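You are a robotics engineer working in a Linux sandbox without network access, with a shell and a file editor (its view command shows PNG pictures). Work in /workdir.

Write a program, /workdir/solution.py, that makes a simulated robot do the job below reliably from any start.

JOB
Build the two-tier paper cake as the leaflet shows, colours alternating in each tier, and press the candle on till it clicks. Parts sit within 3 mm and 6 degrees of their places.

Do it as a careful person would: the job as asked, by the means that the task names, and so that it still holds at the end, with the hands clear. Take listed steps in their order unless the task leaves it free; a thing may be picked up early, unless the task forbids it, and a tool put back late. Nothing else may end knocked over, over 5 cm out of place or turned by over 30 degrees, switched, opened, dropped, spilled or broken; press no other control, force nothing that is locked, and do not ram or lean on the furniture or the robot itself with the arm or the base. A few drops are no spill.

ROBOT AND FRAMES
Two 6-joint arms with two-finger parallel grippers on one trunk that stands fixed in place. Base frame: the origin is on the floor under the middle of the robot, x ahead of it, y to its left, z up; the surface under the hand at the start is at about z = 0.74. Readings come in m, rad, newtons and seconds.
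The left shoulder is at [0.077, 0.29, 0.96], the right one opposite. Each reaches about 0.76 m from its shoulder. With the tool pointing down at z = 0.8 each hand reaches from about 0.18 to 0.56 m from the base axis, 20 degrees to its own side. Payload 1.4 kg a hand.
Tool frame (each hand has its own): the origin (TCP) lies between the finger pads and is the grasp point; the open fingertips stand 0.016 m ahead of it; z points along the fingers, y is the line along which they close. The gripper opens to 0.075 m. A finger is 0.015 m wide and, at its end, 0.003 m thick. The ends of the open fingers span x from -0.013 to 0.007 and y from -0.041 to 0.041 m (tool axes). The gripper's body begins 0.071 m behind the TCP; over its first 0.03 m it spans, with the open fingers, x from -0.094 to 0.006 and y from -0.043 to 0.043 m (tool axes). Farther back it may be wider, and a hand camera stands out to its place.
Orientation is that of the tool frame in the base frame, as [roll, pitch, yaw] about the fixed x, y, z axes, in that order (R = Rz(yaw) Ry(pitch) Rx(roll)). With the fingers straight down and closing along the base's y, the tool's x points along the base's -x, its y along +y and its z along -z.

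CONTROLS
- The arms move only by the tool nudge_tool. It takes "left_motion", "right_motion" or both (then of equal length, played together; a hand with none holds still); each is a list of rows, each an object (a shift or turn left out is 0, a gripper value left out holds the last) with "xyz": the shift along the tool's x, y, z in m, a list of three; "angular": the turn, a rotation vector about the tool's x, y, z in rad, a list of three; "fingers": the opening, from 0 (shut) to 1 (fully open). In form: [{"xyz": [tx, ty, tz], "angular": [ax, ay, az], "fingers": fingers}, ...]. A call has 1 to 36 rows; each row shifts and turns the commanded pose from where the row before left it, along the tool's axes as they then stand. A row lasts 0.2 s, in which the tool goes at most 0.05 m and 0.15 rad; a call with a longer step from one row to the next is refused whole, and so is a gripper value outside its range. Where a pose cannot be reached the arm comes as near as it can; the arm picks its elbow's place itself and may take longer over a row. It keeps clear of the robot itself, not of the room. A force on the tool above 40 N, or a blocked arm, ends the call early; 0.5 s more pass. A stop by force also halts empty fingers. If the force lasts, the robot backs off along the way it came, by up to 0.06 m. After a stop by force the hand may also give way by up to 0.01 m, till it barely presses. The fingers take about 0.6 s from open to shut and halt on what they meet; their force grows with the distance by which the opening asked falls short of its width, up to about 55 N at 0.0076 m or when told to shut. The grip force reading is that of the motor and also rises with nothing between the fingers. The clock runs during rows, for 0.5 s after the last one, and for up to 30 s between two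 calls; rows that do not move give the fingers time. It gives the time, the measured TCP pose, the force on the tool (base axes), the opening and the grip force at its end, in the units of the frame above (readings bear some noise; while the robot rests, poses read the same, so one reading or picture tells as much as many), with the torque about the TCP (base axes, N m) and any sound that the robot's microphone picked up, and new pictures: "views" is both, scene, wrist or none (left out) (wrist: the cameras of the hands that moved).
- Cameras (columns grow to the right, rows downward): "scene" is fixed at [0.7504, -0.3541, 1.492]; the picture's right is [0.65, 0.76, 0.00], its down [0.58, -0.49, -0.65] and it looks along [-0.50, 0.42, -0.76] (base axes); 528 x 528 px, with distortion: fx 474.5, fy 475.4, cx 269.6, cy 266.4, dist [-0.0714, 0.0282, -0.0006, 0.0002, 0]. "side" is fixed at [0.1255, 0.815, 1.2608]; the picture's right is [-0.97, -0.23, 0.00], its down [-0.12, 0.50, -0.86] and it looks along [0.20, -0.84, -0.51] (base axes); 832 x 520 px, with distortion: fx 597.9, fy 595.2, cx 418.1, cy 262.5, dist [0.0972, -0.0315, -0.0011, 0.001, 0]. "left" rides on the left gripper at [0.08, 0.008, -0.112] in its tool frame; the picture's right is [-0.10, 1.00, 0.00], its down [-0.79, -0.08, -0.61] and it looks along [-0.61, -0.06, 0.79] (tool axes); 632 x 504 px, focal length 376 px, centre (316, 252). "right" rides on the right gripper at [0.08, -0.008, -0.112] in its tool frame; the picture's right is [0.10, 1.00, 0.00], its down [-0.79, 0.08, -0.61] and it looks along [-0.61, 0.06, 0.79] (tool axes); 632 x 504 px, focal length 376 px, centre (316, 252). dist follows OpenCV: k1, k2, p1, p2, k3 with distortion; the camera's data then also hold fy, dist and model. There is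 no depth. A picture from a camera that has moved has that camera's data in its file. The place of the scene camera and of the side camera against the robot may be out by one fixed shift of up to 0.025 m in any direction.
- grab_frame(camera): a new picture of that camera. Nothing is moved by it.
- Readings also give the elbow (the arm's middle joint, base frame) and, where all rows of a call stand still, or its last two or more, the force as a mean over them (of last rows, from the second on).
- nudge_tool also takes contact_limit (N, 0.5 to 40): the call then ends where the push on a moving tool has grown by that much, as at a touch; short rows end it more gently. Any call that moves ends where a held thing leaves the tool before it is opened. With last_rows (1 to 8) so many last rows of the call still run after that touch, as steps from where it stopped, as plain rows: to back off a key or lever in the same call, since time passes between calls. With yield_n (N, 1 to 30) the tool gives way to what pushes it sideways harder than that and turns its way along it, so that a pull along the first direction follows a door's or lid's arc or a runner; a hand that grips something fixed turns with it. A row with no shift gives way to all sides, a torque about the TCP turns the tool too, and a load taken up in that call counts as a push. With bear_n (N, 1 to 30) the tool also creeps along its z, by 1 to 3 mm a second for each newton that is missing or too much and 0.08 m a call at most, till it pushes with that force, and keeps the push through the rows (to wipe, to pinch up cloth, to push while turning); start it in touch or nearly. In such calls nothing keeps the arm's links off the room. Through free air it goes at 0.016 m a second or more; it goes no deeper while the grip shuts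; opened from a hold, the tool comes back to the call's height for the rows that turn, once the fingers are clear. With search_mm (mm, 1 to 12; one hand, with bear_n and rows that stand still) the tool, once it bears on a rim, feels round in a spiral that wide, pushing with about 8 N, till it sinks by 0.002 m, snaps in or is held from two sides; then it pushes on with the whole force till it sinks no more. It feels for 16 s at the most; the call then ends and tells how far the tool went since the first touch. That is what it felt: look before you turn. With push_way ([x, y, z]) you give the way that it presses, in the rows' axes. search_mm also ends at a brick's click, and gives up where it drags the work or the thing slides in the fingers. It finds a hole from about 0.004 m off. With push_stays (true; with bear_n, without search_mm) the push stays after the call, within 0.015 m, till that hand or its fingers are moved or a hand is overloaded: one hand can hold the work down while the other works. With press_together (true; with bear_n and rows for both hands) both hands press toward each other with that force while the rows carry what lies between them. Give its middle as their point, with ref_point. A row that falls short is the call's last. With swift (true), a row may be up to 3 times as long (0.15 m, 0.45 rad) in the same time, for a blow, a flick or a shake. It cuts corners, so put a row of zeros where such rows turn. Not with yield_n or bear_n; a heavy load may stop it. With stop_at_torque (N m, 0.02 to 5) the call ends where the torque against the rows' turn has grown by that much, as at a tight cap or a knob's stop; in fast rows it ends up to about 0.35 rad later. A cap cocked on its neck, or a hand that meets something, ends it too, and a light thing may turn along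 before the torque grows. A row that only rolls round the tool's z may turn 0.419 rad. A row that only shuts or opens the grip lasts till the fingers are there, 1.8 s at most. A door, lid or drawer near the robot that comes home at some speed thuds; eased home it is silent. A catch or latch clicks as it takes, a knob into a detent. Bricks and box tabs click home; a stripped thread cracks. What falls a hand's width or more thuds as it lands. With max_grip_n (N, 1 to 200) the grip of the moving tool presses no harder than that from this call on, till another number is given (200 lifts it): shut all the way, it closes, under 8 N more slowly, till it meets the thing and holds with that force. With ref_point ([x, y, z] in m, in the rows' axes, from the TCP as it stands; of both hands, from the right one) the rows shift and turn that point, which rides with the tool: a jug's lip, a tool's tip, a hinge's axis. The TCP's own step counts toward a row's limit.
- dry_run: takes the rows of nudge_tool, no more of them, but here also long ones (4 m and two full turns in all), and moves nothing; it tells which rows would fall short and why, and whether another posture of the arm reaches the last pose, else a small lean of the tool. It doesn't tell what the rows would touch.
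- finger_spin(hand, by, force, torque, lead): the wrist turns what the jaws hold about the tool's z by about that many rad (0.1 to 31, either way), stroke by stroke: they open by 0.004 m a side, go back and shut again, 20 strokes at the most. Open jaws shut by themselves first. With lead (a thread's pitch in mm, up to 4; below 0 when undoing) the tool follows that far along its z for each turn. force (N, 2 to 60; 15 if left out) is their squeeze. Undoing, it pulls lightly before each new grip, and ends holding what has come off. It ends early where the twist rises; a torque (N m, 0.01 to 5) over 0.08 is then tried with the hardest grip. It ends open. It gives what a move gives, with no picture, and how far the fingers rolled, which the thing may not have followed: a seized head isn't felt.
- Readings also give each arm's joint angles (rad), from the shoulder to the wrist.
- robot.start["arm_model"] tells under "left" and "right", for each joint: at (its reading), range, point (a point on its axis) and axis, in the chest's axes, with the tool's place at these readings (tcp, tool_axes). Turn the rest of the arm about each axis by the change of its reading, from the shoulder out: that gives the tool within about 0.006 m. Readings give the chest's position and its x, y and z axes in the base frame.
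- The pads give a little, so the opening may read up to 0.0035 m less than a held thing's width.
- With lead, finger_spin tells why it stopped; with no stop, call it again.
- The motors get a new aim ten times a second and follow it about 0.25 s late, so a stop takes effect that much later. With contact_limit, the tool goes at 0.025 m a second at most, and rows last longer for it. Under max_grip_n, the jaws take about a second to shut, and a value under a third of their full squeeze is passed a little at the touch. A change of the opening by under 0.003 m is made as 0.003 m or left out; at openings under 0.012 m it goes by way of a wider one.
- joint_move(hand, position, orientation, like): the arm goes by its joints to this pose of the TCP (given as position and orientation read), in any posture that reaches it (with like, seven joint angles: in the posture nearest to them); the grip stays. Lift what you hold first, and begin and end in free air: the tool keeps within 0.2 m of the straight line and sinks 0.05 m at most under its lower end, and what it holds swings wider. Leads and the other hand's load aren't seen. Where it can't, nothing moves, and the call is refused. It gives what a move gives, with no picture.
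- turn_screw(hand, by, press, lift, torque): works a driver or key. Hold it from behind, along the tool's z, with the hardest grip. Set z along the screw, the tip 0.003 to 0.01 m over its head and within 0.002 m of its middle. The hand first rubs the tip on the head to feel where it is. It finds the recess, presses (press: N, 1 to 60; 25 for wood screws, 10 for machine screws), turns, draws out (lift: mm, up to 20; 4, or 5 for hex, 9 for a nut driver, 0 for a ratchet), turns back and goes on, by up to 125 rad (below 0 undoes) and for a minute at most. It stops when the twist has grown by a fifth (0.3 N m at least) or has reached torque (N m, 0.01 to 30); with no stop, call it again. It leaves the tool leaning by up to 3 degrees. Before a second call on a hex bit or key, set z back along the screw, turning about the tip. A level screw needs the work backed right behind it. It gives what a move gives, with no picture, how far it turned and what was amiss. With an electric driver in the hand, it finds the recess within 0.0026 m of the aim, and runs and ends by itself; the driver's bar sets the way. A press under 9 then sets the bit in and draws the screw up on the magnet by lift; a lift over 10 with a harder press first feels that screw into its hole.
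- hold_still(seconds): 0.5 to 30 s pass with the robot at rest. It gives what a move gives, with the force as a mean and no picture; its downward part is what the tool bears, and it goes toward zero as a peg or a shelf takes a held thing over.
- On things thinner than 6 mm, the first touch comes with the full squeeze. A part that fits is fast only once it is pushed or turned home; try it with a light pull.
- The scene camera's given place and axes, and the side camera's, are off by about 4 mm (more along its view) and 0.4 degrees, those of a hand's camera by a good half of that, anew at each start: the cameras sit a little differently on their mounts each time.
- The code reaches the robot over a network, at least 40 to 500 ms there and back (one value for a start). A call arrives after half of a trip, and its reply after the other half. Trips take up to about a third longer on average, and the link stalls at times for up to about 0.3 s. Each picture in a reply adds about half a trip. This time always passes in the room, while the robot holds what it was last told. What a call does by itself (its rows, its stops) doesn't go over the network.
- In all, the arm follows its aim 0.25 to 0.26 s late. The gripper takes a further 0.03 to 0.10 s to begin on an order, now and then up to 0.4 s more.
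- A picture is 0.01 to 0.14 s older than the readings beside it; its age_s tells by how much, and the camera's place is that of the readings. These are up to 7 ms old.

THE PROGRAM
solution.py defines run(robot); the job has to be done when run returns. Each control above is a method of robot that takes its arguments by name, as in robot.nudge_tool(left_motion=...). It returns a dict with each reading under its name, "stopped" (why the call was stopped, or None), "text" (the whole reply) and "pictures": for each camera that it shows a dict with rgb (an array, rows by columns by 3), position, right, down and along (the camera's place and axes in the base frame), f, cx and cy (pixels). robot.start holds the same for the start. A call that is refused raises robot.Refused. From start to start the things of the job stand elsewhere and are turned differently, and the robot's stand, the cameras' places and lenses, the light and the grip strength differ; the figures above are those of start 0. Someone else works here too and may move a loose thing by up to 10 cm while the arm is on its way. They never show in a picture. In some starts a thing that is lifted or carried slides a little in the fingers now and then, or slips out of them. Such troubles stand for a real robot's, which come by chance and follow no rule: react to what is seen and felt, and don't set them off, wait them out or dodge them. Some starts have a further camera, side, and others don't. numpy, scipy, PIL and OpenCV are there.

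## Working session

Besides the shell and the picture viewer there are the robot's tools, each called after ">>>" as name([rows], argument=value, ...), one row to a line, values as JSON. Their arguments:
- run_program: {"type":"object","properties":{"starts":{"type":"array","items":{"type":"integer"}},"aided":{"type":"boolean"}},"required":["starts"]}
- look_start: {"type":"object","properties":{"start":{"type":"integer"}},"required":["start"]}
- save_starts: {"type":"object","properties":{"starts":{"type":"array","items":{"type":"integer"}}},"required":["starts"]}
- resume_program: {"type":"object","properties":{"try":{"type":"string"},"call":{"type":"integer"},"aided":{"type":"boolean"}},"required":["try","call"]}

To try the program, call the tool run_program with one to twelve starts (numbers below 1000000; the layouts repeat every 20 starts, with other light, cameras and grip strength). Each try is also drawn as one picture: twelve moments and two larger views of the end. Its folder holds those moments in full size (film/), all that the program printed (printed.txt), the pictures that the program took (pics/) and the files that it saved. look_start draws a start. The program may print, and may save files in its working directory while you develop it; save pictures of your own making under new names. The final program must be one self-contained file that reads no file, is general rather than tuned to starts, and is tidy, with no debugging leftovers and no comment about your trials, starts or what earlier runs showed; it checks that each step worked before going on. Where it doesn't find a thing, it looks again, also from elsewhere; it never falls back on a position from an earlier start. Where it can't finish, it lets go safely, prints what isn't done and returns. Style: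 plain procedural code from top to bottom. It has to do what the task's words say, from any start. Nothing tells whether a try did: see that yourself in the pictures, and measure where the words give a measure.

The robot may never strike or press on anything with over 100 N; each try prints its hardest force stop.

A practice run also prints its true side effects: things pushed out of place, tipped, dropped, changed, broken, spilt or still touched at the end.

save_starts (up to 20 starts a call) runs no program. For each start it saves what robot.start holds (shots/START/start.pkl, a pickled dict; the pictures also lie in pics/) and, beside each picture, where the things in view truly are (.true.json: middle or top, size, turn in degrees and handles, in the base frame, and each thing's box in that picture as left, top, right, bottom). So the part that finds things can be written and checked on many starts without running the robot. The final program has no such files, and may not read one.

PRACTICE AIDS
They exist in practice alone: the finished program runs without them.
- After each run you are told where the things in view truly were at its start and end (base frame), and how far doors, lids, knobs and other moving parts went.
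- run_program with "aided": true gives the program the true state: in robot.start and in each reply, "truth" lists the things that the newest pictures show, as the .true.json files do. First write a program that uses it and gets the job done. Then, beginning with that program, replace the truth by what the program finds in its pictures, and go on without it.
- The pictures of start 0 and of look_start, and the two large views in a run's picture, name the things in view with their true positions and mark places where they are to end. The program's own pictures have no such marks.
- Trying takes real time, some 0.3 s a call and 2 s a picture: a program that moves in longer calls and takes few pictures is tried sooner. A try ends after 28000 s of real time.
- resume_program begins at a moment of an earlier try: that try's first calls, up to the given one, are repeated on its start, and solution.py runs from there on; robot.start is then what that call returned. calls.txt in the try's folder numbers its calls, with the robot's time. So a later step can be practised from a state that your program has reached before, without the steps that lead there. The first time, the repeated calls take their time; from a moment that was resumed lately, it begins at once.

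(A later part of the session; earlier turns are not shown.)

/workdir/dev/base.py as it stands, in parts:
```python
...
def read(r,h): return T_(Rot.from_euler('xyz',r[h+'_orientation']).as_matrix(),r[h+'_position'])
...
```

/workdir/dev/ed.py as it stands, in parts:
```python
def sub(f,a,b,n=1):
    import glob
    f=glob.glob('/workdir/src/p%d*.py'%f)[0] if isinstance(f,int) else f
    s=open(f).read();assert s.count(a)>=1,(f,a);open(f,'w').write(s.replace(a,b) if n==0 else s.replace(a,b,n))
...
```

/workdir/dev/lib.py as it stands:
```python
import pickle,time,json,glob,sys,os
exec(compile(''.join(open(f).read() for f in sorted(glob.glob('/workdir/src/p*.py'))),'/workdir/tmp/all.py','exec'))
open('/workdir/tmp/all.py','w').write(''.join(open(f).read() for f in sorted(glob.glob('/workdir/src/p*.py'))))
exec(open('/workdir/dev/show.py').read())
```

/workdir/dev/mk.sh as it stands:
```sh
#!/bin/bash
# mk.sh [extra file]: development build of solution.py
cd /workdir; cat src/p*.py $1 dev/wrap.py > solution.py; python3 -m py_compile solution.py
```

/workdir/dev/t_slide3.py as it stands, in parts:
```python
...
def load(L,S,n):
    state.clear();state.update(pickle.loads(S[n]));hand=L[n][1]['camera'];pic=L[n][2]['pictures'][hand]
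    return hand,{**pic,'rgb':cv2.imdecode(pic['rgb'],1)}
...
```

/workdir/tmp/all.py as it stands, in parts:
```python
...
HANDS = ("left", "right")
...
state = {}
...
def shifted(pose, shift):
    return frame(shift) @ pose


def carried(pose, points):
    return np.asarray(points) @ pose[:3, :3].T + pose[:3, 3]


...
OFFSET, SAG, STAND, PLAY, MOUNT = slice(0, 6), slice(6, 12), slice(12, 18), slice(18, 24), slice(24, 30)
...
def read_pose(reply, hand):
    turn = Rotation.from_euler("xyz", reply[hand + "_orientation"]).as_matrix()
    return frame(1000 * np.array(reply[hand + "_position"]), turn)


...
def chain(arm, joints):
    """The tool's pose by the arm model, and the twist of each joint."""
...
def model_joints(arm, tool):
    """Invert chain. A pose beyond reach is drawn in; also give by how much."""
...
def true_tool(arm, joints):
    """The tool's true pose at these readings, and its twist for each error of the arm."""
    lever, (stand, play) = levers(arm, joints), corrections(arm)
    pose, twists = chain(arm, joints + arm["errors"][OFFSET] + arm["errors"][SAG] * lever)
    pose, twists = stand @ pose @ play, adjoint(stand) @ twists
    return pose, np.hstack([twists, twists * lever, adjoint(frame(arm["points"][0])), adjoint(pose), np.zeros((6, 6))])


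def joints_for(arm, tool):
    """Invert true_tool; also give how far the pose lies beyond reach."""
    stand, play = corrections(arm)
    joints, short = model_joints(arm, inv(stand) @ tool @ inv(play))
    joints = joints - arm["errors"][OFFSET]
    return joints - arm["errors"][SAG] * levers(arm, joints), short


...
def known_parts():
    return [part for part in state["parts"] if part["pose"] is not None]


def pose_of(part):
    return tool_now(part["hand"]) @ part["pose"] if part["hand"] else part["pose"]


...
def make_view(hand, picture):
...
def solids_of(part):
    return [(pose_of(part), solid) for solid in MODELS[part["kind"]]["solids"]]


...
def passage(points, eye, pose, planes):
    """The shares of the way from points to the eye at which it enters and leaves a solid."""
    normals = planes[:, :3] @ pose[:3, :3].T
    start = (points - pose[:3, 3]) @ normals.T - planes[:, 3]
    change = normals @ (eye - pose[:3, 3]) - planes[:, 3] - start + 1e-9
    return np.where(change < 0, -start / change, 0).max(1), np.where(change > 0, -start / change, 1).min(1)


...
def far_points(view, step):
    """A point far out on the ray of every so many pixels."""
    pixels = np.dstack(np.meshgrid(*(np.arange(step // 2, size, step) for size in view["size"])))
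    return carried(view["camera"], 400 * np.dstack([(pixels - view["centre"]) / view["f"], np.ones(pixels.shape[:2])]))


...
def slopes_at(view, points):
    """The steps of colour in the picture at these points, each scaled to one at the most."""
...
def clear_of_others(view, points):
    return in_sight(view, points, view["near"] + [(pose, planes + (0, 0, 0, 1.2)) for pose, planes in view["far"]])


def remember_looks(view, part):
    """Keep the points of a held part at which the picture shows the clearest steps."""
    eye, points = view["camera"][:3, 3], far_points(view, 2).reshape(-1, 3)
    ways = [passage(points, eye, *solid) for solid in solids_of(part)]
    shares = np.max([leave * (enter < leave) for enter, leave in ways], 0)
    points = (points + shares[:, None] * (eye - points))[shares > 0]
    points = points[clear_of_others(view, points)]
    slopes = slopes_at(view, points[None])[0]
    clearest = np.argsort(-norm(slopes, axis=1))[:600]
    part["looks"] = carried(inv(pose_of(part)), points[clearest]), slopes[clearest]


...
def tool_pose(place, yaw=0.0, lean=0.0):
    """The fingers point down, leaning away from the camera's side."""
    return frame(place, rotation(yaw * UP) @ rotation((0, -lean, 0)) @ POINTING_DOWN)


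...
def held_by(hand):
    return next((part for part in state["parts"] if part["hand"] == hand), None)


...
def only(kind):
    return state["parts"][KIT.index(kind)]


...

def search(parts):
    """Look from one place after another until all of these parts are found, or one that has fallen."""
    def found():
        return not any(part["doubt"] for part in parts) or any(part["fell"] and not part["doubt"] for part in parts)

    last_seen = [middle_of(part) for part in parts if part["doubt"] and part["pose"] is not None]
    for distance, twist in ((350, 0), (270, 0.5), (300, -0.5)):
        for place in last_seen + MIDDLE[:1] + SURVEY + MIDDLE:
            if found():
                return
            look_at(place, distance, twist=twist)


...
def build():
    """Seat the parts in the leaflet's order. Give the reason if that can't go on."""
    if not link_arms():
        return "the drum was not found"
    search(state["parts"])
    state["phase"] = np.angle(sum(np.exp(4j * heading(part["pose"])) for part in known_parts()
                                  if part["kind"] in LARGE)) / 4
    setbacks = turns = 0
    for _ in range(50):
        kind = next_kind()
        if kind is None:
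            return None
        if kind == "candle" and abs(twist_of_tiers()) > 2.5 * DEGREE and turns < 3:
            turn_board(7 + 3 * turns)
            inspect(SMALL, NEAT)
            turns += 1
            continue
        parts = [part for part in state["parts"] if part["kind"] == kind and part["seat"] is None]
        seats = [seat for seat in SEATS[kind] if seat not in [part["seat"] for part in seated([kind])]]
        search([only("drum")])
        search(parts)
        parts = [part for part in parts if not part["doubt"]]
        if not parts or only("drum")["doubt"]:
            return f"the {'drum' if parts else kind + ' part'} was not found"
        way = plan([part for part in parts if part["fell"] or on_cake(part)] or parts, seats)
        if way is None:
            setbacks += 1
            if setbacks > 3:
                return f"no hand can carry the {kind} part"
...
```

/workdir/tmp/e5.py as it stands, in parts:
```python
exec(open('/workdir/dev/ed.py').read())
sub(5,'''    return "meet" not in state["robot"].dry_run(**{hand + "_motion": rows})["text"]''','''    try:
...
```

View /workdir/tmp/m.png

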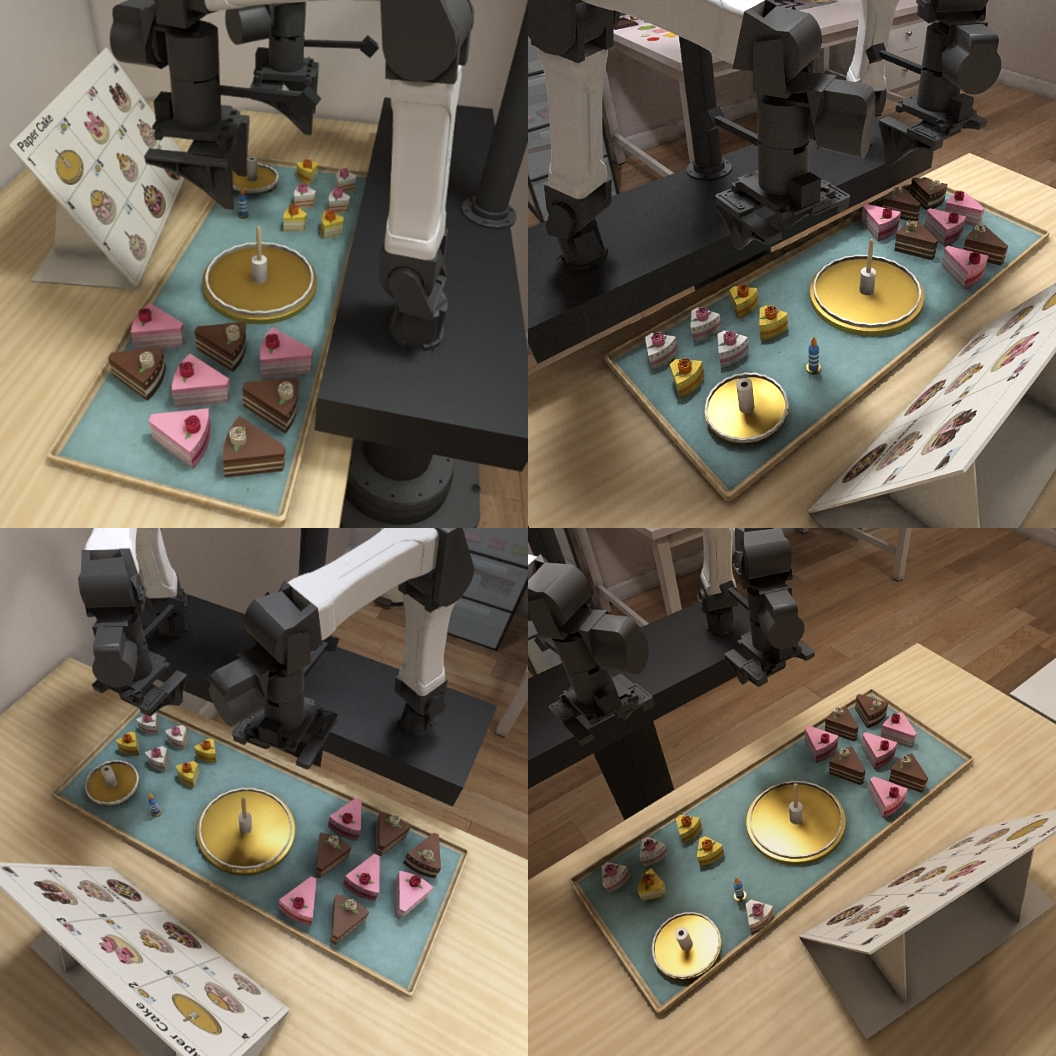

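```bash
cd /workdir; cat > dev/t_gauge.py <<'E'
exec(open('/workdir/dev/lib.py').read())
np.set_printoptions(precision=1,suppress=True,linewidth=200)
for d in sum((sorted(glob.glob('/workdir/runs/%s*'%a)) for a in sys.argv[1:]),[]):
    try:
        L=pickle.load(open(d+'/log.pkl','rb'));S=pickle.load(open(d+'/states.pkl','rb'))
        state.clear();state.update(pickle.loads(S['end']))
        T=[t for n,_,r in L if n=='grab_frame' and r.get('truth') for t in r['truth'] if 'drum' in t['name']][-1]
        off=only('drum')['pose'][:2,3]-np.array(T['centre'][:2])*1e3
        o=[]
        for h in HANDS:
            a=state[h];j=model_joints(a,read_pose(L[0][2],h))[0]
            o.append(true_tool(a,j)[0][:3,3]-read_pose(L[0][2],h)[:3,3]-np.r_[off,0])
            j=joints_for(a,tool_pose((380,150*(1 if h=='left' else -1),800)))[0]
            o.append(true_tool(a,j)[0][:3,3]-chain(a,j)[0][:3,3]-np.r_[off,0])
        print(d.split('/')[-1],off,*o)
    except Exception as e: print(d,e)
E
OMP_NUM_THREADS=1 python3 dev/t_gauge.py 027 028 026
```

```text
027_start140 [ 2.1 -1.9] [ 4.6 -5.9  1.2] [ 2.9 -4.9  0.8] [-7.5 -1.5 -0.6] [-7.6 -6.2 -0.8]
027_start142 [-29.7  15. ] [-2.  -7.1  1.1] [-1.  -4.  -0.7] [ 5.6 -1.6  0.9] [ 3.1 -1.9  0.5]
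027_start145 [-11.5   5.4] [-1.3 -2.7  0.2] [ 0.6 -1.8 -0.5] [ 4.2 -1.1 -0.9] [ 7.9 -0.5  0.3]
027_start153 [ 12.2 -10. ] [-0.3  1.6  0.7] [ 0.7  3.3 -0.4] [ 4.8 -0.7  0.6] [ 6.4 -2.  -0.2]
027_start154 [ 3.5 18.8] [-0.3 -7.2 -0. ] [ 0.1  7.8 -1.5] [5.4 0.3 1.2] [ 1.9 -5.4  0.2]
027_start159 [-8.3  7. ] [-1.3  0.2  0.2] [-0.3  2.5 -0.5] [ 2.9 -0.9  0.7] [ 2.1 -3.4  0.7]
028_start141 [-3.7 -5.1] [3.1 2.3 0.5] [2.1 3.8 0.2] [-9.  -4.   3.9] [-5.5  2.4  4.4]
028_start142 [-30.   12.7] [-1.9 -5.3  0.5] [-0.9 -2.5 -1. ] [1.7 0.8 1. ] [ 1.4 -0.6  0.6]
028_start143 [-2.1  0.5] [-0.3 -0.7  1.6] [0.8 0.6 0.1] [1.8 0.2 0.2] [ 1.7 -1.1  0.4]
028_start146 [-9.8  0.6] [-12.4 -21.4  -1.2] [ 0.   7.5 -1. ] [22.1 -9.3  0.6] [12.7 -2.2 -0.7]
028_start147 [-19.9   2.1] [2.1 0.2 0.4] [ 1.8 -1.6 -0.7] [ 0.5  7.7 -1.6] [-0.1  0.6 -0.4]
028_start148 [-15.5   6.1] [ 6.1 -1.9  0.8] [ 1.1 -7.3  0.5] [-10.2  -1.4  -0.5] [-18.3  -8.7  -0.5]
028_start149 [-13.3 -18.3] [3.6 2.1 0.5] [8.5 0.9 0.4] [-7.7  6.8  0.3] [-4.2  1.9 -0.5]
028_start150 [  7.3 -26.7] [ 4.9  9.  -0.3] [ 3.   8.3 -0.6] [ 2.  -4.  -0.1] [ 1.3 -4.1 -0.6]
028_start153 [ 12.7 -10.6] [-1.5 -0.3  0.4] [-0.8  1.4 -0.7] [ 5.8 -1.9  0.6] [ 7.7 -2.8 -0. ]
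028_start154 [ 2.8 20.6] [-0.7 -9.5 -0.7] [ 0.1  7.1 -1.6] [6.5 0.2 2.2] [ 3.1 -5.8  0.4]
026_start111 [  5.8 -14.4] [ 1.2  5.1 -0.2] [0.2 5.7 0.2] [ 3.5 -5.4 -0.4] [ 3.3 -4.1 -0.1]
026_start133 [-20.6  -6. ] [ -6.8 -12.7   1.1] [-0.2  2.6 -0.5] [ 10.3 -12.5   0.4] [ 5.5 -2.9 -0.2]
026_start31 [  4.2 -16.7] [ 3.   6.7 -0.9] [ 1.   4.5 -0.1] [ 2.6 -5.1 -0.3] [ 1.9 -4.7 -0. ]
026_start51 [  6.6 -12.6] [ 0.2  6.8 -0.1] [-1.5  7.4  0.2] [ 5.1 -6.9 -0.7] [ 5.  -3.   0.2]
```

```bash
cd /workdir; cat > tmp/a.py <<'E'
exec(open('/workdir/dev/lib.py').read())
np.set_printoptions(precision=1,suppress=True,linewidth=200)
for r in sys.argv[1:]:
  L=pickle.load(open(f'/workdir/runs/{r}/log.pkl','rb'));S=pickle.load(open(f'/workdir/runs/{r}/states.pkl','rb'))
  ns=[n for n in S if isinstance(n,int)];print(r)
  for n in ns[:12]+ns[12::18]:
    state.clear();state.update(pickle.loads(S[n]));o=[]
    for h in HANDS:
        a=state[h]
        j=model_joints(a,tool_pose((380,150*(1 if h=='left' else -1),800)))[0]
        o.append(true_tool(a,j)[0][:3,3]-chain(a,j)[0][:3,3]);o.append(a['errors'][STAND]*[1,1,1,57,57,57])
    print(n,*o)
E
OMP_NUM_THREADS=1 python3 tmp/a.py 028_start142 028_start150
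```

```text
028_start142
0 [-20.2   8.8   4.8] [-28.4  14.2  -8.7  -0.1  -0.2  -0. ] [0. 0. 0.] [0. 0. 0. 0. 0. 0.]
9 [-20.2   8.8   4.8] [-28.4  14.2  -8.7  -0.1  -0.2  -0. ] [0. 0. 0.] [0. 0. 0. 0. 0. 0.]
11 [-19.4   8.5   4.8] [-27.7  13.9  -8.6  -0.1  -0.2  -0. ] [-18.9   6.6  -0.7] [-11.6  -3.2   3.   -0.1   0.    0.2]
16 [-19.3   8.5   4.8] [-27.6  13.8  -8.6  -0.1  -0.2  -0. ] [-19.1   5.9  -0.2] [-12.7  -2.7   3.3  -0.1  -0.1   0.2]
18 [-24.3  11.3  -0.7] [-38.   19.4  -1.9   0.1  -0.1  -0. ] [-18.9   5.8  -0.2] [-12.6  -2.7   3.3  -0.1  -0.1   0.2]
20 [-25.1  10.6  -0.3] [-36.7  19.5   0.1   0.1  -0.3  -0. ] [-18.9   5.9  -0.2] [-12.6  -2.6   3.3  -0.1  -0.1   0.2]
22 [-28.9   9.8   0. ] [-40.6  17.5   0.3   0.1  -0.4  -0. ] [-21.8   5.1  -0.1] [-14.6  -4.7   3.   -0.1  -0.1   0.2]
24 [-27.    8.9  -0.1] [-39.1  17.3  -4.3   0.4  -0.2  -0.1] [-22.    5.4  -0.2] [-14.8  -4.7   2.8  -0.1  -0.1   0.2]
29 [-27.4   9.3   0. ] [-40.2  16.8  -3.5   0.2  -0.3  -0.1] [-22.1   5.3  -0.1] [-14.7  -4.7   3.1  -0.1  -0.1   0.2]
31 [-27.7   9.1   0.2] [-40.6  16.1  -2.7   0.2  -0.3  -0. ] [-25.   12.8   1.6] [-22.4   9.8  -2.   -0.3  -0.8   0. ]
34 [-27.3   8.9   0.3] [-40.6  15.   -2.6   0.2  -0.3   0. ] [-22.6  15.   -0.5] [-23.1  11.7 -10.2   0.   -0.4   0.2]
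39 [-27.4   8.9   0.3] [-40.6  15.   -2.5   0.2  -0.3  -0. ] [-22.2  14.8  -0.3] [-23.8  11.9  -9.4   0.   -0.4   0.1]
43 [-27.2   8.9   0.2] [-40.6  15.3  -2.7   0.2  -0.3  -0. ] [-22.2  14.8  -0.3] [-23.8  11.9  -9.4   0.   -0.4   0.1]
94 [-30.3  10.5   0.7] [-43.3  14.4   3.6   0.3  -0.2   0. ] [-23.   13.5  -0.3] [-24.6  11.4  -7.4   0.   -0.5   0.1]
152 [-30.8  10.2   0.2] [-43.3  14.4   2.6   0.3  -0.2   0. ] [-22.8  13.6  -0.4] [-24.6  11.2  -7.7   0.   -0.5   0.1]
197 [-30.8   9.9   0.7] [-42.7  14.    3.2   0.3  -0.2   0.1] [-23.   13.5  -0.5] [-24.6  11.4  -7.4   0.   -0.5   0.1]
262 [-30.5   9.1   0.2] [-42.7  14.1   3.4   0.3  -0.3   0.1] [-23.   13.6  -0.5] [-24.5  11.6  -7.4   0.1  -0.5   0.1]
318 [-31.1   9.8   0.7] [-42.5  13.9   2.9   0.3  -0.3   0. ] [-26.7  12.    0.5] [-26.5  12.1  -0.2   0.1  -0.4  -0. ]
381 [-30.5   9.6   0.4] [-42.6  13.8   2.7   0.3  -0.3   0. ] [-28.2  11.8   0.4] [-26.9  12.5   1.2   0.1  -0.5  -0.1]
449 [-30.9   9.6   0.6] [-42.7  13.7   2.7   0.3  -0.3   0. ] [-28.   11.6   1.1] [-26.8  12.5   1.5   0.1  -0.4  -0. ]
516 [-30.9   9.9   0.5] [-42.5  13.7   2.6   0.3  -0.3   0. ] [-28.1  12.5   0.8] [-26.7  12.4   1.1   0.1  -0.4   0. ]
028_start150
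0 [  6.9 -10.3  -2.5] [ 21.4 -18.   10.8   0.2   0.1  -0. ] [0. 0. 0.] [0. 0. 0. 0. 0. 0.]
9 [ 5.6 -8.  -2.4] [ 20.1 -16.3  10.7   0.2   0.1  -0. ] [  6.7 -28.8   2. ] [ 11.6 -15.4   5.6  -0.1  -0.1  -0.1]
12 [ 5.7 -7.9 -2.3] [ 20.1 -16.3  10.7   0.2   0.1  -0. ] [  9.8 -28.1   1.1] [ 15.1 -22.7  -0.6  -0.6  -0.3  -0. ]
17 [ 5.6 -7.9 -2.3] [ 20.1 -16.3  10.7   0.2   0.1  -0. ] [ 10.  -28.2   1.4] [ 16.4 -23.1  -1.1  -0.6  -0.5  -0. ]
19 [  8.6 -12.1   0.9] [ 29.5 -16.6   4.    0.2  -0.1  -0.1] [  9.9 -28.1   1.4] [ 16.3 -23.1  -1.1  -0.6  -0.5  -0. ]
21 [  8.7 -11.5   0.5] [ 29.9 -14.2   4.7   0.5  -0.1  -0.1] [  9.9 -28.2   1.4] [ 16.3 -23.1  -1.   -0.6  -0.5  -0. ]
24 [  8.5 -15.4   0.6] [ 29.2 -20.1   4.3   0.7  -0.1  -0. ] [  9.9 -31.3   1.3] [ 16.1 -25.9  -1.3  -0.6  -0.5  -0. ]
26 [  9.4 -16.    0.6] [ 30.6 -20.1   1.4   0.7  -0.7  -0. ] [  8.9 -31.7   1.3] [ 15.3 -26.5  -1.2  -0.6  -0.5  -0. ]
31 [ 11.3 -17.9  -0.2] [ 29.8 -22.   -4.9   0.5  -0.7  -0.1] [  8.9 -31.7   1.2] [ 15.3 -26.6  -1.3  -0.5  -0.5  -0. ]
33 [ 11.3 -18.   -0.1] [ 30.  -22.   -4.5   0.5  -0.7  -0.2] [ 10.4 -31.2   1.3] [ 15.4 -26.9  -1.7  -0.6  -0.5   0.1]
36 [ 11.3 -18.   -0.1] [ 29.9 -22.1  -4.5   0.5  -0.7  -0.2] [ 10.2 -28.9   0.6] [ 16.6 -25.6  -5.   -0.2  -0.5   0.2]
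41 [ 11.1 -17.9  -0.1] [ 29.9 -22.   -4.3   0.4  -0.7  -0.3] [ 11.6 -29.    0.2] [ 17.2 -25.2  -6.6  -0.2  -0.5   0.2]
43 [  9.5 -17.2   0.6] [ 30.  -22.   -0.6   0.4  -0.7  -0.3] [ 11.6 -29.    0.1] [ 17.2 -25.2  -6.6  -0.1  -0.5   0.2]
105 [ 11.  -18.    0.8] [ 29.5 -23.3  -1.9   0.3  -0.8  -0.3] [ 11.6 -29.    0. ] [ 17.2 -25.3  -6.8  -0.1  -0.4   0.2]
158 [ 10.2 -18.    1. ] [ 29.7 -23.5  -1.6   0.2  -0.9  -0.4] [ 11.5 -29.   -0. ] [ 17.1 -25.2  -7.1  -0.1  -0.4   0.2]
215 [ 10.6 -17.8   0.2] [ 29.7 -23.4  -1.6   0.3  -0.9  -0.3] [ 11.7 -28.8  -0. ] [ 17.3 -25.   -7.2  -0.1  -0.4   0.2]
270 [ 11.1 -17.7   0.4] [ 29.9 -23.8  -1.9   0.3  -0.9  -0.3] [ 11.7 -28.8  -0.1] [ 17.4 -25.   -7.3  -0.1  -0.4   0.2]
326 [ 11.2 -17.4   0.4] [ 29.9 -24.   -1.8   0.3  -0.9  -0.3] [  9.1 -30.7   0.5] [ 15.8 -25.2  -1.8  -0.1  -0.3   0.1]
387 [ 11.  -18.    0.5] [ 30.2 -23.9  -1.7   0.3  -0.8  -0.2] [  9.  -30.6  -0. ] [ 16.  -25.4  -1.6  -0.   -0.3   0.1]
445 [ 11.  -18.    0.8] [ 30.2 -23.8  -1.5   0.3  -0.8  -0.2] [  9.  -30.7  -0. ] [ 16.  -25.6  -1.4  -0.   -0.3   0.1]
505 [ 11.8 -16.1   1.1] [ 30.  -23.6  -1.5   0.3  -0.8  -0.2] [  8.4 -30.   -0.1] [ 16.  -25.4  -1.3  -0.   -0.2   0.1]
```

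```bash
cd /workdir; cp -r src tmp/src_v5; cat dev/ed.py; cat > tmp/e.py <<'E'
exec(open('/workdir/dev/ed.py').read())
sub(7,'''def search(parts):''','''def recentre():
    """Pictures fix only how things lie to one another: shift all so that the hands are, on average, as read."""
    shift = np.zeros(3)
    for arm in (state[hand] for hand in HANDS):
        joints = model_joints(arm, tool_pose((380, arm["points"][0, 1] / 2, 800)))[0]
        shift[:2] += (chain(arm, joints)[0] - true_tool(arm, joints)[0])[:2, 3] / 2
    for hand in HANDS:
        state[hand]["errors"][STAND][:3] += shift
    for part in known_parts():
        part["pose"] = shifted(part["pose"], shift)
    state["tray"] += shift[:2]


def search(parts):''')
sub(7,'''    search(state["parts"])
    state["phase"]''','''    recentre()
    search(state["parts"])
    state["phase"]''')
sub(7,'''        search([only("drum")])
        search(parts)''','''        recentre()
        search([only("drum")])
        search(parts)''')
sub(4,'''    slopes = slopes_at(view, points[None])[0]
    clearest = np.argsort(-norm(slopes, axis=1))[:600]
    part["looks"] = carried(inv(pose_of(part)), points[clearest]), slopes[clearest]
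''','''    if len(points) > 300:
        slopes = slopes_at(view, points[None])[0]
        clearest = np.argsort(-norm(slopes, axis=1))[:600]
        part["looks"] = carried(inv(pose_of(part)), points[clearest]), slopes[clearest]
''')
E
python3 tmp/e.py; cat > tmp/a.py <<'E'
exec(open('/workdir/dev/lib.py').read())
import re
# number of visible points at first held look
_s=slopes_at
for d in sorted(glob.glob('/workdir/runs/028*'))[:3]+sorted(glob.glob('/workdir/runs/026*111')):
  L=pickle.load(open(f'{d}/log.pkl','rb'));S=pickle.load(open(f'{d}/states.pkl','rb'));o=[]
  for n in [n for n in S if isinstance(n,int) and n>0]:
    state.clear();state.update(pickle.loads(S[n]));hand=L[n][1]['camera'];p=held_by(hand)
    if p and p['looks'] is None:
        pic=L[n][2]['pictures'][hand];view=make_view(hand,{**pic,'rgb':cv2.imdecode(pic['rgb'],1)})
        eye, points = view["camera"][:3, 3], far_points(view, 2).reshape(-1, 3)
        ways = [passage(points, eye, *solid) for solid in solids_of(p)]
        shares = np.max([leave * (enter < leave) for enter, leave in ways], 0)
        points = (points + shares[:, None] * (eye - points))[shares > 0]
        o.append((p['kind'][:2],len(clear_of_others(view, points))))
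  print(d[-12:],o)
E
OMP_NUM_THREADS=1 python3 tmp/a.py
```

```text
def sub(f,a,b,n=1):
    import glob
    f=glob.glob('/workdir/src/p%d*.py'%f)[0] if isinstance(f,int) else f
    s=open(f).read();assert s.count(a)>=1,(f,a);open(f,'w').write(s.replace(a,b) if n==0 else s.replace(a,b,n))
def fun(f,name,new):
    "replace a whole top-level function"
    import glob,re
    f=glob.glob('/workdir/src/p%d*.py'%f)[0];s=open(f).read();i=s.index('def %s('%name);m=re.search(r'\n\n\n(?=\S)',s[i:]);j=i+m.start() if m else len(s.rstrip())
    open(f,'w').write(s[:i]+new.strip('\n')+s[j:] if new else s[:i]+s[j+3:])
028_start141 [('pi', 3401), ('pi', 4356), ('pi', 4049), ('pi', 4322), ('br', 3932), ('br', 2814), ('br', 4303), ('br', 3462), ('br', 2798), ('bo', 10312), ('ye', 2045), ('ye', 1697), ('ye', 2997), ('wh', 1885), ('wh', 2737), ('wh', 1612), ('wh', 2360), ('ca', 1056), ('wh', 1117)]
028_start142 [('pi', 4887), ('pi', 4293), ('pi', 3499), ('pi', 6551), ('br', 3826), ('br', 3898), ('br', 5053), ('br', 5889), ('bo', 11505), ('ye', 2288), ('ye', 2945), ('ye', 2896), ('wh', 3123), ('wh', 2891), ('wh', 1372), ('ca', 1142)]
028_start143 [('pi', 4384), ('pi', 3560), ('pi', 5097), ('pi', 5055), ('br', 3895), ('br', 3935), ('br', 3996), ('br', 3056), ('br', 3454), ('pi', 2726), ('bo', 11471), ('ye', 1854), ('ye', 2411), ('ye', 1649), ('wh', 1705), ('wh', 2087), ('wh', 2850), ('ca', 991)]
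026_start111 [('pi', 4759), ('pi', 4598), ('pi', 3269), ('pi', 3996), ('br', 3704), ('br', 3302), ('br', 3586), ('br', 2352), ('br', 1995), ('br', 4714), ('bo', 9163), ('ye', 1824), ('ye', 1911), ('ye', 1793), ('wh', 2179), ('wh', 1449), ('wh', 1350), ('ca', 1043)]
```

```bash
cd /workdir; grep -l -i "refused" runs/02*/printed.txt | head; bash dev/mk.sh
```

```text
(no output)
```

>>> run_program(starts=[148,160,164,168,171,173,179,174], aided=true)

```text
start 148: the program ran to its end; ended at 1100 s after 541 calls; force stops 0; side effects: none; picture: runs/029_start148/film.png
truly, at the start (base frame, m): gold cake drum middle [0.31, 0.136, 0.804], turned -173.0 degrees; large pink cake wedge middle [0.226, 0.301, 0.772], turned -1.0 degrees; large brown cake wedge middle [0.231, 0.381, 0.772], turned 179.0 degrees; large pink cake wedge middle [0.326, 0.379, 0.772], turned -1.0 degrees; large brown cake wedge middle [0.23, 0.461, 0.772], turned -1.0 degrees; large pink cake wedge middle [0.331, 0.459, 0.772], turned 179.0 degrees; large brown cake wedge middle [0.327, 0.299, 0.772], turned 179.0 degrees; large pink cake wedge middle [0.422, 0.297, 0.772], turned -1.0 degrees; large brown cake wedge middle [0.427, 0.377, 0.772], turned 179.0 degrees; small tier board middle [0.408, -0.174, 0.778], turned -85.0 degrees; small yellow cake wedge middle [0.215, -0.039, 0.768], turned 8.0 degrees; small white cake wedge middle [0.214, -0.118, 0.768], turned -8.0 degrees; small yellow cake wedge middle [0.286, -0.04, 0.768], turned -12.0 degrees; small white cake wedge middle [0.212, -0.199, 0.768], turned 5.0 degrees; small yellow cake wedge middle [0.295, -0.222, 0.768], turned 47.0 degrees; small white cake wedge middle [0.284, -0.12, 0.768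], turned -5.0 degrees
truly, at the end (base frame, m): gold cake drum middle [0.31, 0.136, 0.804], turned -173.0 degrees; large pink cake wedge middle [0.311, 0.186, 0.784], turned 89.0 degrees; large brown cake wedge middle [0.276, 0.172, 0.784], turned 134.0 degrees; large pink cake wedge middle [0.31, 0.087, 0.784], turned -91.0 degrees; large brown cake wedge middle [0.345, 0.171, 0.784], turned 44.0 degrees; large pink cake wedge middle [0.26, 0.137, 0.784], turned 179.0 degrees; large brown cake wedge middle [0.273, 0.102, 0.784], turned -136.0 degrees; large pink cake wedge middle [0.359, 0.136, 0.784], turned -1.0 degrees; large brown cake wedge middle [0.345, 0.101, 0.784], turned -46.0 degrees; small tier board middle [0.31, 0.137, 0.823], turned -39.0 degrees; small yellow cake wedge middle [0.282, 0.153, 0.824], turned 150.0 degrees; small white cake wedge middle [0.336, 0.121, 0.824], turned -30.0 degrees; small yellow cake wedge middle [0.337, 0.152, 0.824], turned 29.0 degrees; small white cake wedge middle [0.282, 0.122, 0.824], turned -150.0 degrees; small yellow cake wedge middle [0.309, 0.106, 0.824], turned -90.0 degrees; small white cake wedge middle [0.309, 0.17, 0.824], turned 90.0 degrees
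The cake is built and the candle is on.
calls 541 cpu 89

start 160: the program ran to its end; ended at 1307 s after 630 calls; force stops 0; side effects: none; picture: runs/029_start160/film.png
truly, at the start (base frame, m): gold cake drum middle [0.27, 0.071, 0.804], turned 4.0 degrees; large pink cake wedge middle [0.211, 0.233, 0.772], turned 1.0 degrees; large brown cake wedge middle [0.213, 0.313, 0.772], turned -179.0 degrees; large pink cake wedge middle [0.307, 0.315, 0.772], turned 1.0 degrees; large brown cake wedge middle [0.208, 0.393, 0.772], turned 1.0 degrees; large pink cake wedge middle [0.309, 0.395, 0.772], turned -179.0 degrees; large brown cake wedge middle [0.312, 0.235, 0.772], turned -179.0 degrees; large pink cake wedge middle [0.407, 0.237, 0.772], turned 1.0 degrees; large brown cake wedge middle [0.409, 0.318, 0.772], turned -179.0 degrees; small tier board middle [0.389, -0.231, 0.778], turned -89.0 degrees; small yellow cake wedge middle [0.215, -0.107, 0.768], turned 10.0 degrees; small white cake wedge middle [0.217, -0.186, 0.768], turned -6.0 degrees; small yellow cake wedge middle [0.285, -0.105, 0.768], turned -10.0 degrees; small white cake wedge middle [0.219, -0.267, 0.768], turned 7.0 degrees; small yellow cake wedge middle [0.289, -0.266, 0.768], turned 13.0 degrees; small white cake wedge middle [0.287, -0.185, 0.768], turned -3.0 degrees
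truly, at the end (base frame, m): gold cake drum middle [0.271, 0.071, 0.804], turned 4.0 degrees; large pink cake wedge middle [0.271, 0.12, 0.784], turned 91.0 degrees; large brown cake wedge middle [0.237, 0.035, 0.784], turned -133.0 degrees; large pink cake wedge middle [0.273, 0.02, 0.784], turned -88.0 degrees; large brown cake wedge middle [0.306, 0.105, 0.784], turned 46.0 degrees; large pink cake wedge middle [0.222, 0.07, 0.784], turned -178.0 degrees; large brown cake wedge middle [0.307, 0.036, 0.784], turned -43.0 degrees; large pink cake wedge middle [0.32, 0.071, 0.784], turned 1.0 degrees; large brown cake wedge middle [0.235, 0.106, 0.784], turned 137.0 degrees; small tier board middle [0.271, 0.071, 0.823], turned 64.0 degrees; small yellow cake wedge middle [0.271, 0.041, 0.824], turned -89.0 degrees; small white cake wedge middle [0.245, 0.056, 0.824], turned -149.0 degrees; small yellow cake wedge middle [0.299, 0.087, 0.824], turned 32.0 degrees; small white cake wedge middle [0.299, 0.055, 0.824], turned -30.0 degrees; small yellow cake wedge middle [0.243, 0.087, 0.824], turned 152.0 degrees; small white cake wedge middle [0.272, 0.103, 0.824], turned 91.0 degrees
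The cake is built and the candle is on.
calls 630 cpu 96

start 164: the program ran to its end; ended at 1053 s after 557 calls; force stops 0; side effects: none; picture: runs/029_start164/film.png
truly, at the start (base frame, m): gold cake drum middle [0.338, 0.089, 0.804], turned -94.0 degrees; large pink cake wedge middle [0.23, 0.264, 0.772], turned -4.0 degrees; large brown cake wedge middle [0.238, 0.344, 0.772], turned 176.0 degrees; large pink cake wedge middle [0.333, 0.338, 0.772], turned -4.0 degrees; large brown cake wedge middle [0.24, 0.424, 0.772], turned -4.0 degrees; large pink cake wedge middle [0.341, 0.417, 0.772], turned 176.0 degrees; large brown cake wedge middle [0.331, 0.258, 0.772], turned 176.0 degrees; large pink cake wedge middle [0.426, 0.252, 0.772], turned -4.0 degrees; large brown cake wedge middle [0.434, 0.331, 0.772], turned 176.0 degrees; small tier board middle [0.387, -0.228, 0.778], turned -74.0 degrees; small yellow cake wedge middle [0.205, -0.075, 0.768], turned 5.0 degrees; small white cake wedge middle [0.199, -0.154, 0.768], turned -11.0 degrees; small yellow cake wedge middle [0.274, -0.079, 0.768], turned -15.0 degrees; small white cake wedge middle [0.194, -0.235, 0.768], turned 2.0 degrees; small yellow cake wedge middle [0.264, -0.24, 0.768], turned 8.0 degrees; small white cake wedge middle [0.269, -0.159, 0.768], turned -8.0 degrees
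truly, at the end (base frame, m): gold cake drum middle [0.338, 0.089, 0.804], turned -94.0 degrees; large pink cake wedge middle [0.341, 0.138, 0.784], turned 87.0 degrees; large brown cake wedge middle [0.306, 0.125, 0.784], turned 132.0 degrees; large pink cake wedge middle [0.335, 0.04, 0.784], turned -94.0 degrees; large brown cake wedge middle [0.375, 0.122, 0.784], turned 42.0 degrees; large pink cake wedge middle [0.288, 0.092, 0.784], turned 177.0 degrees; large brown cake wedge middle [0.37, 0.051, 0.784], turned -49.0 degrees; large pink cake wedge middle [0.388, 0.086, 0.784], turned -4.0 degrees; large brown cake wedge middle [0.3, 0.057, 0.784], turned -139.0 degrees; small tier board middle [0.339, 0.089, 0.823], turned 75.0 degrees; small yellow cake wedge middle [0.335, 0.057, 0.824], turned -94.0 degrees; small white cake wedge middle [0.31, 0.076, 0.824], turned -154.0 degrees; small yellow cake wedge middle [0.367, 0.102, 0.824], turned 26.0 degrees; small white cake wedge middle [0.364, 0.072, 0.824], turned -34.0 degrees; small yellow cake wedge middle [0.312, 0.107, 0.824], turned 146.0 degrees; small white cake wedge middle [0.34, 0.121, 0.824], turned 85.0 degrees
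The cake is built and the candle is on.
calls 557 cpu 91

start 168: the program ran to its end; ended at 1123 s after 569 calls; force stops 0; side effects: none; picture: runs/029_start168/film.png
truly, at the start (base frame, m): gold cake drum middle [0.31, 0.137, 0.804], turned -173.0 degrees; large pink cake wedge middle [0.226, 0.301, 0.772], turned -1.0 degrees; large brown cake wedge middle [0.231, 0.381, 0.772], turned 179.0 degrees; large pink cake wedge middle [0.326, 0.379, 0.772], turned -1.0 degrees; large brown cake wedge middle [0.23, 0.461, 0.772], turned -1.0 degrees; large pink cake wedge middle [0.331, 0.459, 0.772], turned 179.0 degrees; large brown cake wedge middle [0.327, 0.299, 0.772], turned 179.0 degrees; large pink cake wedge middle [0.422, 0.297, 0.772], turned -1.0 degrees; large brown cake wedge middle [0.427, 0.377, 0.772], turned 179.0 degrees; small tier board middle [0.409, -0.174, 0.778], turned -85.0 degrees; small yellow cake wedge middle [0.216, -0.039, 0.768], turned 8.0 degrees; small white cake wedge middle [0.214, -0.118, 0.768], turned -8.0 degrees; small yellow cake wedge middle [0.286, -0.039, 0.768], turned -12.0 degrees; small white cake wedge middle [0.212, -0.199, 0.768], turned 5.0 degrees; small yellow cake wedge middle [0.296, -0.221, 0.768], turned 47.0 degrees; small white cake wedge middle [0.284, -0.12, 0.768], turned -5.0 degrees
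truly, at the end (base frame, m): gold cake drum middle [0.31, 0.136, 0.804], turned -173.0 degrees; large pink cake wedge middle [0.312, 0.185, 0.784], turned 88.0 degrees; large brown cake wedge middle [0.276, 0.173, 0.784], turned 133.0 degrees; large pink cake wedge middle [0.308, 0.087, 0.784], turned -92.0 degrees; large brown cake wedge middle [0.346, 0.17, 0.784], turned 43.0 degrees; large pink cake wedge middle [0.26, 0.138, 0.784], turned 178.0 degrees; large brown cake wedge middle [0.344, 0.1, 0.784], turned -47.0 degrees; large pink cake wedge middle [0.36, 0.134, 0.784], turned -2.0 degrees; large brown cake wedge middle [0.274, 0.102, 0.784], turned -137.0 degrees; small tier board middle [0.31, 0.136, 0.823], turned -41.0 degrees; small yellow cake wedge middle [0.283, 0.154, 0.824], turned 146.0 degrees; small white cake wedge middle [0.311, 0.168, 0.824], turned 89.0 degrees; small yellow cake wedge middle [0.337, 0.151, 0.824], turned 28.0 degrees; small white cake wedge middle [0.281, 0.123, 0.824], turned -155.0 degrees; small yellow cake wedge middle [0.307, 0.105, 0.824], turned -95.0 degrees; small white cake wedge middle [0.336, 0.119, 0.824], turned -34.0 degrees
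The cake is built and the candle is on.
calls 569 cpu 87

start 171: the program ran to its end; ended at 1053 s after 604 calls; force stops 0; side effects: none; picture: runs/029_start171/film.png
truly, at the start (base frame, m): gold cake drum middle [0.326, 0.06, 0.804], turned -88.0 degrees; large pink cake wedge middle [0.2, 0.223, 0.772], turned 2.0 degrees; large brown cake wedge middle [0.2, 0.303, 0.772], turned -178.0 degrees; large pink cake wedge middle [0.294, 0.307, 0.772], turned 2.0 degrees; large brown cake wedge middle [0.193, 0.383, 0.772], turned 2.0 degrees; large pink cake wedge middle [0.294, 0.387, 0.772], turned -178.0 degrees; large brown cake wedge middle [0.301, 0.227, 0.772], turned -178.0 degrees; large pink cake wedge middle [0.395, 0.231, 0.772], turned 2.0 degrees; large brown cake wedge middle [0.395, 0.311, 0.772], turned -178.0 degrees; small tier board middle [0.387, -0.238, 0.778], turned -88.0 degrees; small yellow cake wedge middle [0.211, -0.118, 0.768], turned 11.0 degrees; small white cake wedge middle [0.214, -0.197, 0.768], turned -5.0 degrees; small yellow cake wedge middle [0.281, -0.114, 0.768], turned -9.0 degrees; small white cake wedge middle [0.217, -0.277, 0.768], turned 8.0 degrees; small yellow cake wedge middle [0.287, -0.275, 0.768], turned 14.0 degrees; small white cake wedge middle [0.284, -0.194, 0.768], turned -2.0 degrees
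truly, at the end (base frame, m): gold cake drum middle [0.326, 0.06, 0.804], turned -88.0 degrees; large pink cake wedge middle [0.323, 0.109, 0.784], turned 93.0 degrees; large brown cake wedge middle [0.363, 0.027, 0.784], turned -42.0 degrees; large pink cake wedge middle [0.329, 0.011, 0.784], turned -87.0 degrees; large brown cake wedge middle [0.359, 0.096, 0.784], turned 48.0 degrees; large pink cake wedge middle [0.276, 0.058, 0.784], turned -177.0 degrees; large brown cake wedge middle [0.29, 0.093, 0.784], turned 138.0 degrees; large pink cake wedge middle [0.376, 0.062, 0.784], turned 3.0 degrees; large brown cake wedge middle [0.292, 0.023, 0.784], turned -132.0 degrees; small tier board middle [0.326, 0.06, 0.823], turned -147.0 degrees; small yellow cake wedge middle [0.327, 0.029, 0.824], turned -87.0 degrees; small white cake wedge middle [0.3, 0.042, 0.824], turned -147.0 degrees; small yellow cake wedge middle [0.353, 0.077, 0.824], turned 33.0 degrees; small white cake wedge middle [0.353, 0.045, 0.824], turned -27.0 degrees; small yellow cake wedge middle [0.297, 0.073, 0.824], turned 152.0 degrees; small white cake wedge middle [0.324, 0.091, 0.824], turned 94.0 degrees
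The cake is built and the candle is on.
calls 604 cpu 100

start 173: the program ran to its end; ended at 1302 s after 656 calls; force stops 0; side effects: none; picture: runs/029_start173/film.png
truly, at the start (base frame, m): gold cake drum middle [0.55, 0.11, 0.804], turned -90.0 degrees; large pink cake wedge middle [0.43, 0.278, 0.772], turned 0.0 degrees; large brown cake wedge middle [0.433, 0.358, 0.772], turned -180.0 degrees; large pink cake wedge middle [0.528, 0.358, 0.772], turned 0.0 degrees; large brown cake wedge middle [0.43, 0.438, 0.772], turned 0.0 degrees; large pink cake wedge middle [0.531, 0.438, 0.772], turned -180.0 degrees; large brown cake wedge middle [0.532, 0.278, 0.772], turned -180.0 degrees; large pink cake wedge middle [0.626, 0.278, 0.772], turned 0.0 degrees; large brown cake wedge middle [0.629, 0.358, 0.772], turned -180.0 degrees; small tier board middle [0.622, -0.193, 0.778], turned 171.0 degrees; small yellow cake wedge middle [0.427, -0.062, 0.768], turned 9.0 degrees; small white cake wedge middle [0.427, -0.141, 0.768], turned -7.0 degrees; small yellow cake wedge middle [0.497, -0.061, 0.768], turned -11.0 degrees; small white cake wedge middle [0.427, -0.222, 0.768], turned 6.0 degrees; small yellow cake wedge middle [0.496, -0.178, 0.768], turned -148.0 degrees; small white cake wedge middle [0.657, -0.073, 0.768], turned 1.0 degrees
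truly, at the end (base frame, m): gold cake drum middle [0.55, 0.11, 0.804], turned -90.0 degrees; large pink cake wedge middle [0.551, 0.16, 0.784], turned 90.0 degrees; large brown cake wedge middle [0.585, 0.145, 0.784], turned 45.0 degrees; large pink cake wedge middle [0.5, 0.111, 0.784], turned 179.0 degrees; large brown cake wedge middle [0.584, 0.075, 0.784], turned -46.0 degrees; large pink cake wedge middle [0.549, 0.061, 0.784], turned -91.0 degrees; large brown cake wedge middle [0.514, 0.146, 0.784], turned 135.0 degrees; large pink cake wedge middle [0.6, 0.11, 0.784], turned -1.0 degrees; large brown cake wedge middle [0.514, 0.075, 0.784], turned -136.0 degrees; small tier board middle [0.551, 0.111, 0.823], turned -158.0 degrees; small yellow cake wedge middle [0.522, 0.125, 0.824], turned 151.0 degrees; small white cake wedge middle [0.579, 0.096, 0.824], turned -29.0 degrees; small yellow cake wedge middle [0.577, 0.127, 0.824], turned 32.0 degrees; small white cake wedge middle [0.523, 0.094, 0.824], turned -150.0 degrees; small yellow cake wedge middle [0.55, 0.08, 0.824], turned -91.0 degrees; small white cake wedge middle [0.549, 0.141, 0.824], turned 91.0 degrees
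The cake is built and the candle is on.
calls 656 cpu 140

start 179: the program ran to its end; ended at 1614 s after 794 calls; force stops 0; side effects: none; picture: runs/029_start179/film.png
truly, at the start (base frame, m): gold cake drum middle [0.512, 0.069, 0.804], turned 102.0 degrees; large pink cake wedge middle [0.436, 0.242, 0.772], turned -2.0 degrees; large brown cake wedge middle [0.442, 0.321, 0.772], turned 178.0 degrees; large pink cake wedge middle [0.537, 0.318, 0.772], turned -2.0 degrees; large brown cake wedge middle [0.442, 0.401, 0.772], turned -2.0 degrees; large pink cake wedge middle [0.543, 0.398, 0.772], turned 178.0 degrees; large brown cake wedge middle [0.537, 0.238, 0.772], turned 178.0 degrees; large pink cake wedge middle [0.632, 0.235, 0.772], turned -2.0 degrees; large brown cake wedge middle [0.638, 0.314, 0.772], turned 178.0 degrees; small tier board middle [0.587, -0.232, 0.778], turned -92.0 degrees; small yellow cake wedge middle [0.42, -0.099, 0.768], turned 7.0 degrees; small white cake wedge middle [0.418, -0.178, 0.768], turned -9.0 degrees; small yellow cake wedge middle [0.49, -0.1, 0.768], turned -13.0 degrees; small white cake wedge middle [0.415, -0.258, 0.768], turned 4.0 degrees; small yellow cake wedge middle [0.485, -0.261, 0.768], turned 10.0 degrees; small white cake wedge middle [0.487, -0.18, 0.768], turned -6.0 degrees
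truly, at the end (base frame, m): gold cake drum middle [0.511, 0.068, 0.804], turned 102.0 degrees; large pink cake wedge middle [0.514, 0.118, 0.784], turned 88.0 degrees; large brown cake wedge middle [0.548, 0.102, 0.784], turned 43.0 degrees; large pink cake wedge middle [0.509, 0.018, 0.784], turned -93.0 degrees; large brown cake wedge middle [0.545, 0.033, 0.784], turned -48.0 degrees; large pink cake wedge middle [0.462, 0.071, 0.784], turned 179.0 degrees; large brown cake wedge middle [0.478, 0.106, 0.784], turned 133.0 degrees; large pink cake wedge middle [0.561, 0.066, 0.784], turned -3.0 degrees; large brown cake wedge middle [0.475, 0.033, 0.784], turned -136.0 degrees; small tier board middle [0.511, 0.068, 0.823], turned -59.0 degrees; small yellow cake wedge middle [0.54, 0.081, 0.824], turned 29.0 degrees; small white cake wedge middle [0.513, 0.099, 0.824], turned 90.0 degrees; small yellow cake wedge middle [0.509, 0.036, 0.824], turned -92.0 degrees; small white cake wedge middle [0.483, 0.053, 0.824], turned -152.0 degrees; small yellow cake wedge middle [0.484, 0.084, 0.824], turned 148.0 degrees; small white cake wedge middle [0.537, 0.05, 0.824], turned -33.0 degrees
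The cake is built and the candle is on.
calls 794 cpu 125

start 174: the program ran to its end; ended at 1145 s after 619 calls; force stops 0; side effects: none; picture: runs/029_start174/film.png
truly, at the start (base frame, m): gold cake drum middle [0.505, 0.076, 0.804], turned -90.0 degrees; large pink cake wedge middle [0.386, 0.245, 0.772], turned 0.0 degrees; large brown cake wedge middle [0.39, 0.325, 0.772], turned 180.0 degrees; large pink cake wedge middle [0.485, 0.324, 0.772], turned 0.0 degrees; large brown cake wedge middle [0.387, 0.405, 0.772], turned 0.0 degrees; large pink cake wedge middle [0.488, 0.404, 0.772], turned 180.0 degrees; large brown cake wedge middle [0.488, 0.244, 0.772], turned 180.0 degrees; large pink cake wedge middle [0.582, 0.244, 0.772], turned 0.0 degrees; large brown cake wedge middle [0.586, 0.324, 0.772], turned 180.0 degrees; small tier board middle [0.552, -0.224, 0.778], turned -90.0 degrees; small yellow cake wedge middle [0.381, -0.096, 0.768], turned 9.0 degrees; small white cake wedge middle [0.381, -0.175, 0.768], turned -7.0 degrees; small yellow cake wedge middle [0.451, -0.095, 0.768], turned -11.0 degrees; small white cake wedge middle [0.381, -0.255, 0.768], turned 6.0 degrees; small yellow cake wedge middle [0.451, -0.256, 0.768], turned 12.0 degrees; small white cake wedge middle [0.451, -0.175, 0.768], turned -4.0 degrees
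truly, at the end (base frame, m): gold cake drum middle [0.505, 0.076, 0.804], turned -90.0 degrees; large pink cake wedge middle [0.503, 0.026, 0.784], turned -92.0 degrees; large brown cake wedge middle [0.541, 0.111, 0.784], turned 45.0 degrees; large pink cake wedge middle [0.505, 0.126, 0.784], turned 89.0 degrees; large brown cake wedge middle [0.54, 0.04, 0.784], turned -46.0 degrees; large pink cake wedge middle [0.455, 0.076, 0.784], turned -179.0 degrees; large brown cake wedge middle [0.469, 0.041, 0.784], turned -136.0 degrees; large pink cake wedge middle [0.556, 0.075, 0.784], turned 0.0 degrees; large brown cake wedge middle [0.469, 0.111, 0.784], turned 136.0 degrees; small tier board middle [0.505, 0.077, 0.823], turned -61.0 degrees; small yellow cake wedge middle [0.532, 0.093, 0.824], turned 30.0 degrees; small white cake wedge middle [0.505, 0.108, 0.824], turned 90.0 degrees; small yellow cake wedge middle [0.504, 0.046, 0.824], turned -90.0 degrees; small white cake wedge middle [0.477, 0.062, 0.824], turned -152.0 degrees; small yellow cake wedge middle [0.477, 0.093, 0.824], turned 148.0 degrees; small white cake wedge middle [0.531, 0.061, 0.824], turned -29.0 degrees
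The cake is built and the candle is on.
calls 619 cpu 84
```

```bash
cd /workdir; cat > dev/e.sh <<'E'
python3 /workdir/dev/ev.py "$@" | sed 's/tilt 0//g; s/leant 0//; s/stop \[\]//; s/reach \[\]//; s/heard \[[^]]*\]//; s/nopick \[\]//; s/slip \[\]//; s/turn \[\]//; s/unseat 0//; s/  */ /g' | cut -c1-240
E
bash dev/e.sh 029;  OMP_NUM_THREADS=1 python3 dev/t_gauge.py 029 | cut -c1-30
```

```text
029_start148 large 8/8 max 1.6mm 0.2deg small 6/6 max 2.7mm 0.7deg phase 0.1 | plans 17 relay 0 insp 3 trim 0 nopick ['204'] est 1.4/2.5 [] OK
029_start160 large 8/8 max 2.0mm 1.3deg small 6/6 max 1.7mm 2.3deg phase -1.0 | plans 16 relay 0 insp 4 trim 0 turn ['3.9', '0.4'] est 1.6/1.1 [] OK
029_start164 large 8/8 max 1.4mm 0.8deg small 6/6 max 1.0mm 0.6deg phase -0.8 | plans 16 relay 0 insp 3 trim 0 est 1.2/0.7 [] OK
029_start168 large 8/8 max 0.8mm 0.1deg small 6/6 max 1.6mm 2.5deg phase -1.4 | plans 16 relay 0 insp 3 trim 0 est 1.4/2.2 [] OK
029_start171 large 8/8 max 0.8mm 0.2deg small 6/6 max 1.5mm 1.2deg phase 0.4 | plans 17 relay 1 insp 3 trim 0 est 1.2/1.6 [] OK
029_start173 large 8/8 max 1.5mm 0.6deg small 6/6 max 2.0mm 2.8deg phase 2.4 | plans 20 relay 4 insp 3 trim 1 est 1.4/2.2 [] OK
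029_start174 large 8/8 max 1.6mm 1.6deg small 6/6 max 1.8mm 1.7deg phase -0.1 | plans 16 relay 0 insp 4 trim 2 turn ['6.0', '-0.1'] est 1.7/1.5 [] OK
029_start179 large 8/8 max 1.6mm 1.5deg small 6/6 max 1.5mm 3.4deg phase -0.9 | plans 19 relay 2 insp 8 trim 2 unseat 1 turn ['7.5', '0.3'] nopick ['525'] est 1.3/1.9 [8] OK
029_start148 [8.2 8.6] [ 6.1 -
029_start160 [1.3 4.2] [ 2.2 -
029_start164 [-4.4  0.9] [-2. 
029_start168 [9.2 9. ] [ 7.2 -
029_start171 [-2.1 -1.4] [ 1.8
029_start173 [-4.8  0.3] [-1.4
029_start174 [-1.6  1.5] [ -2.
029_start179 [-2.   2.1] [-2.3
```

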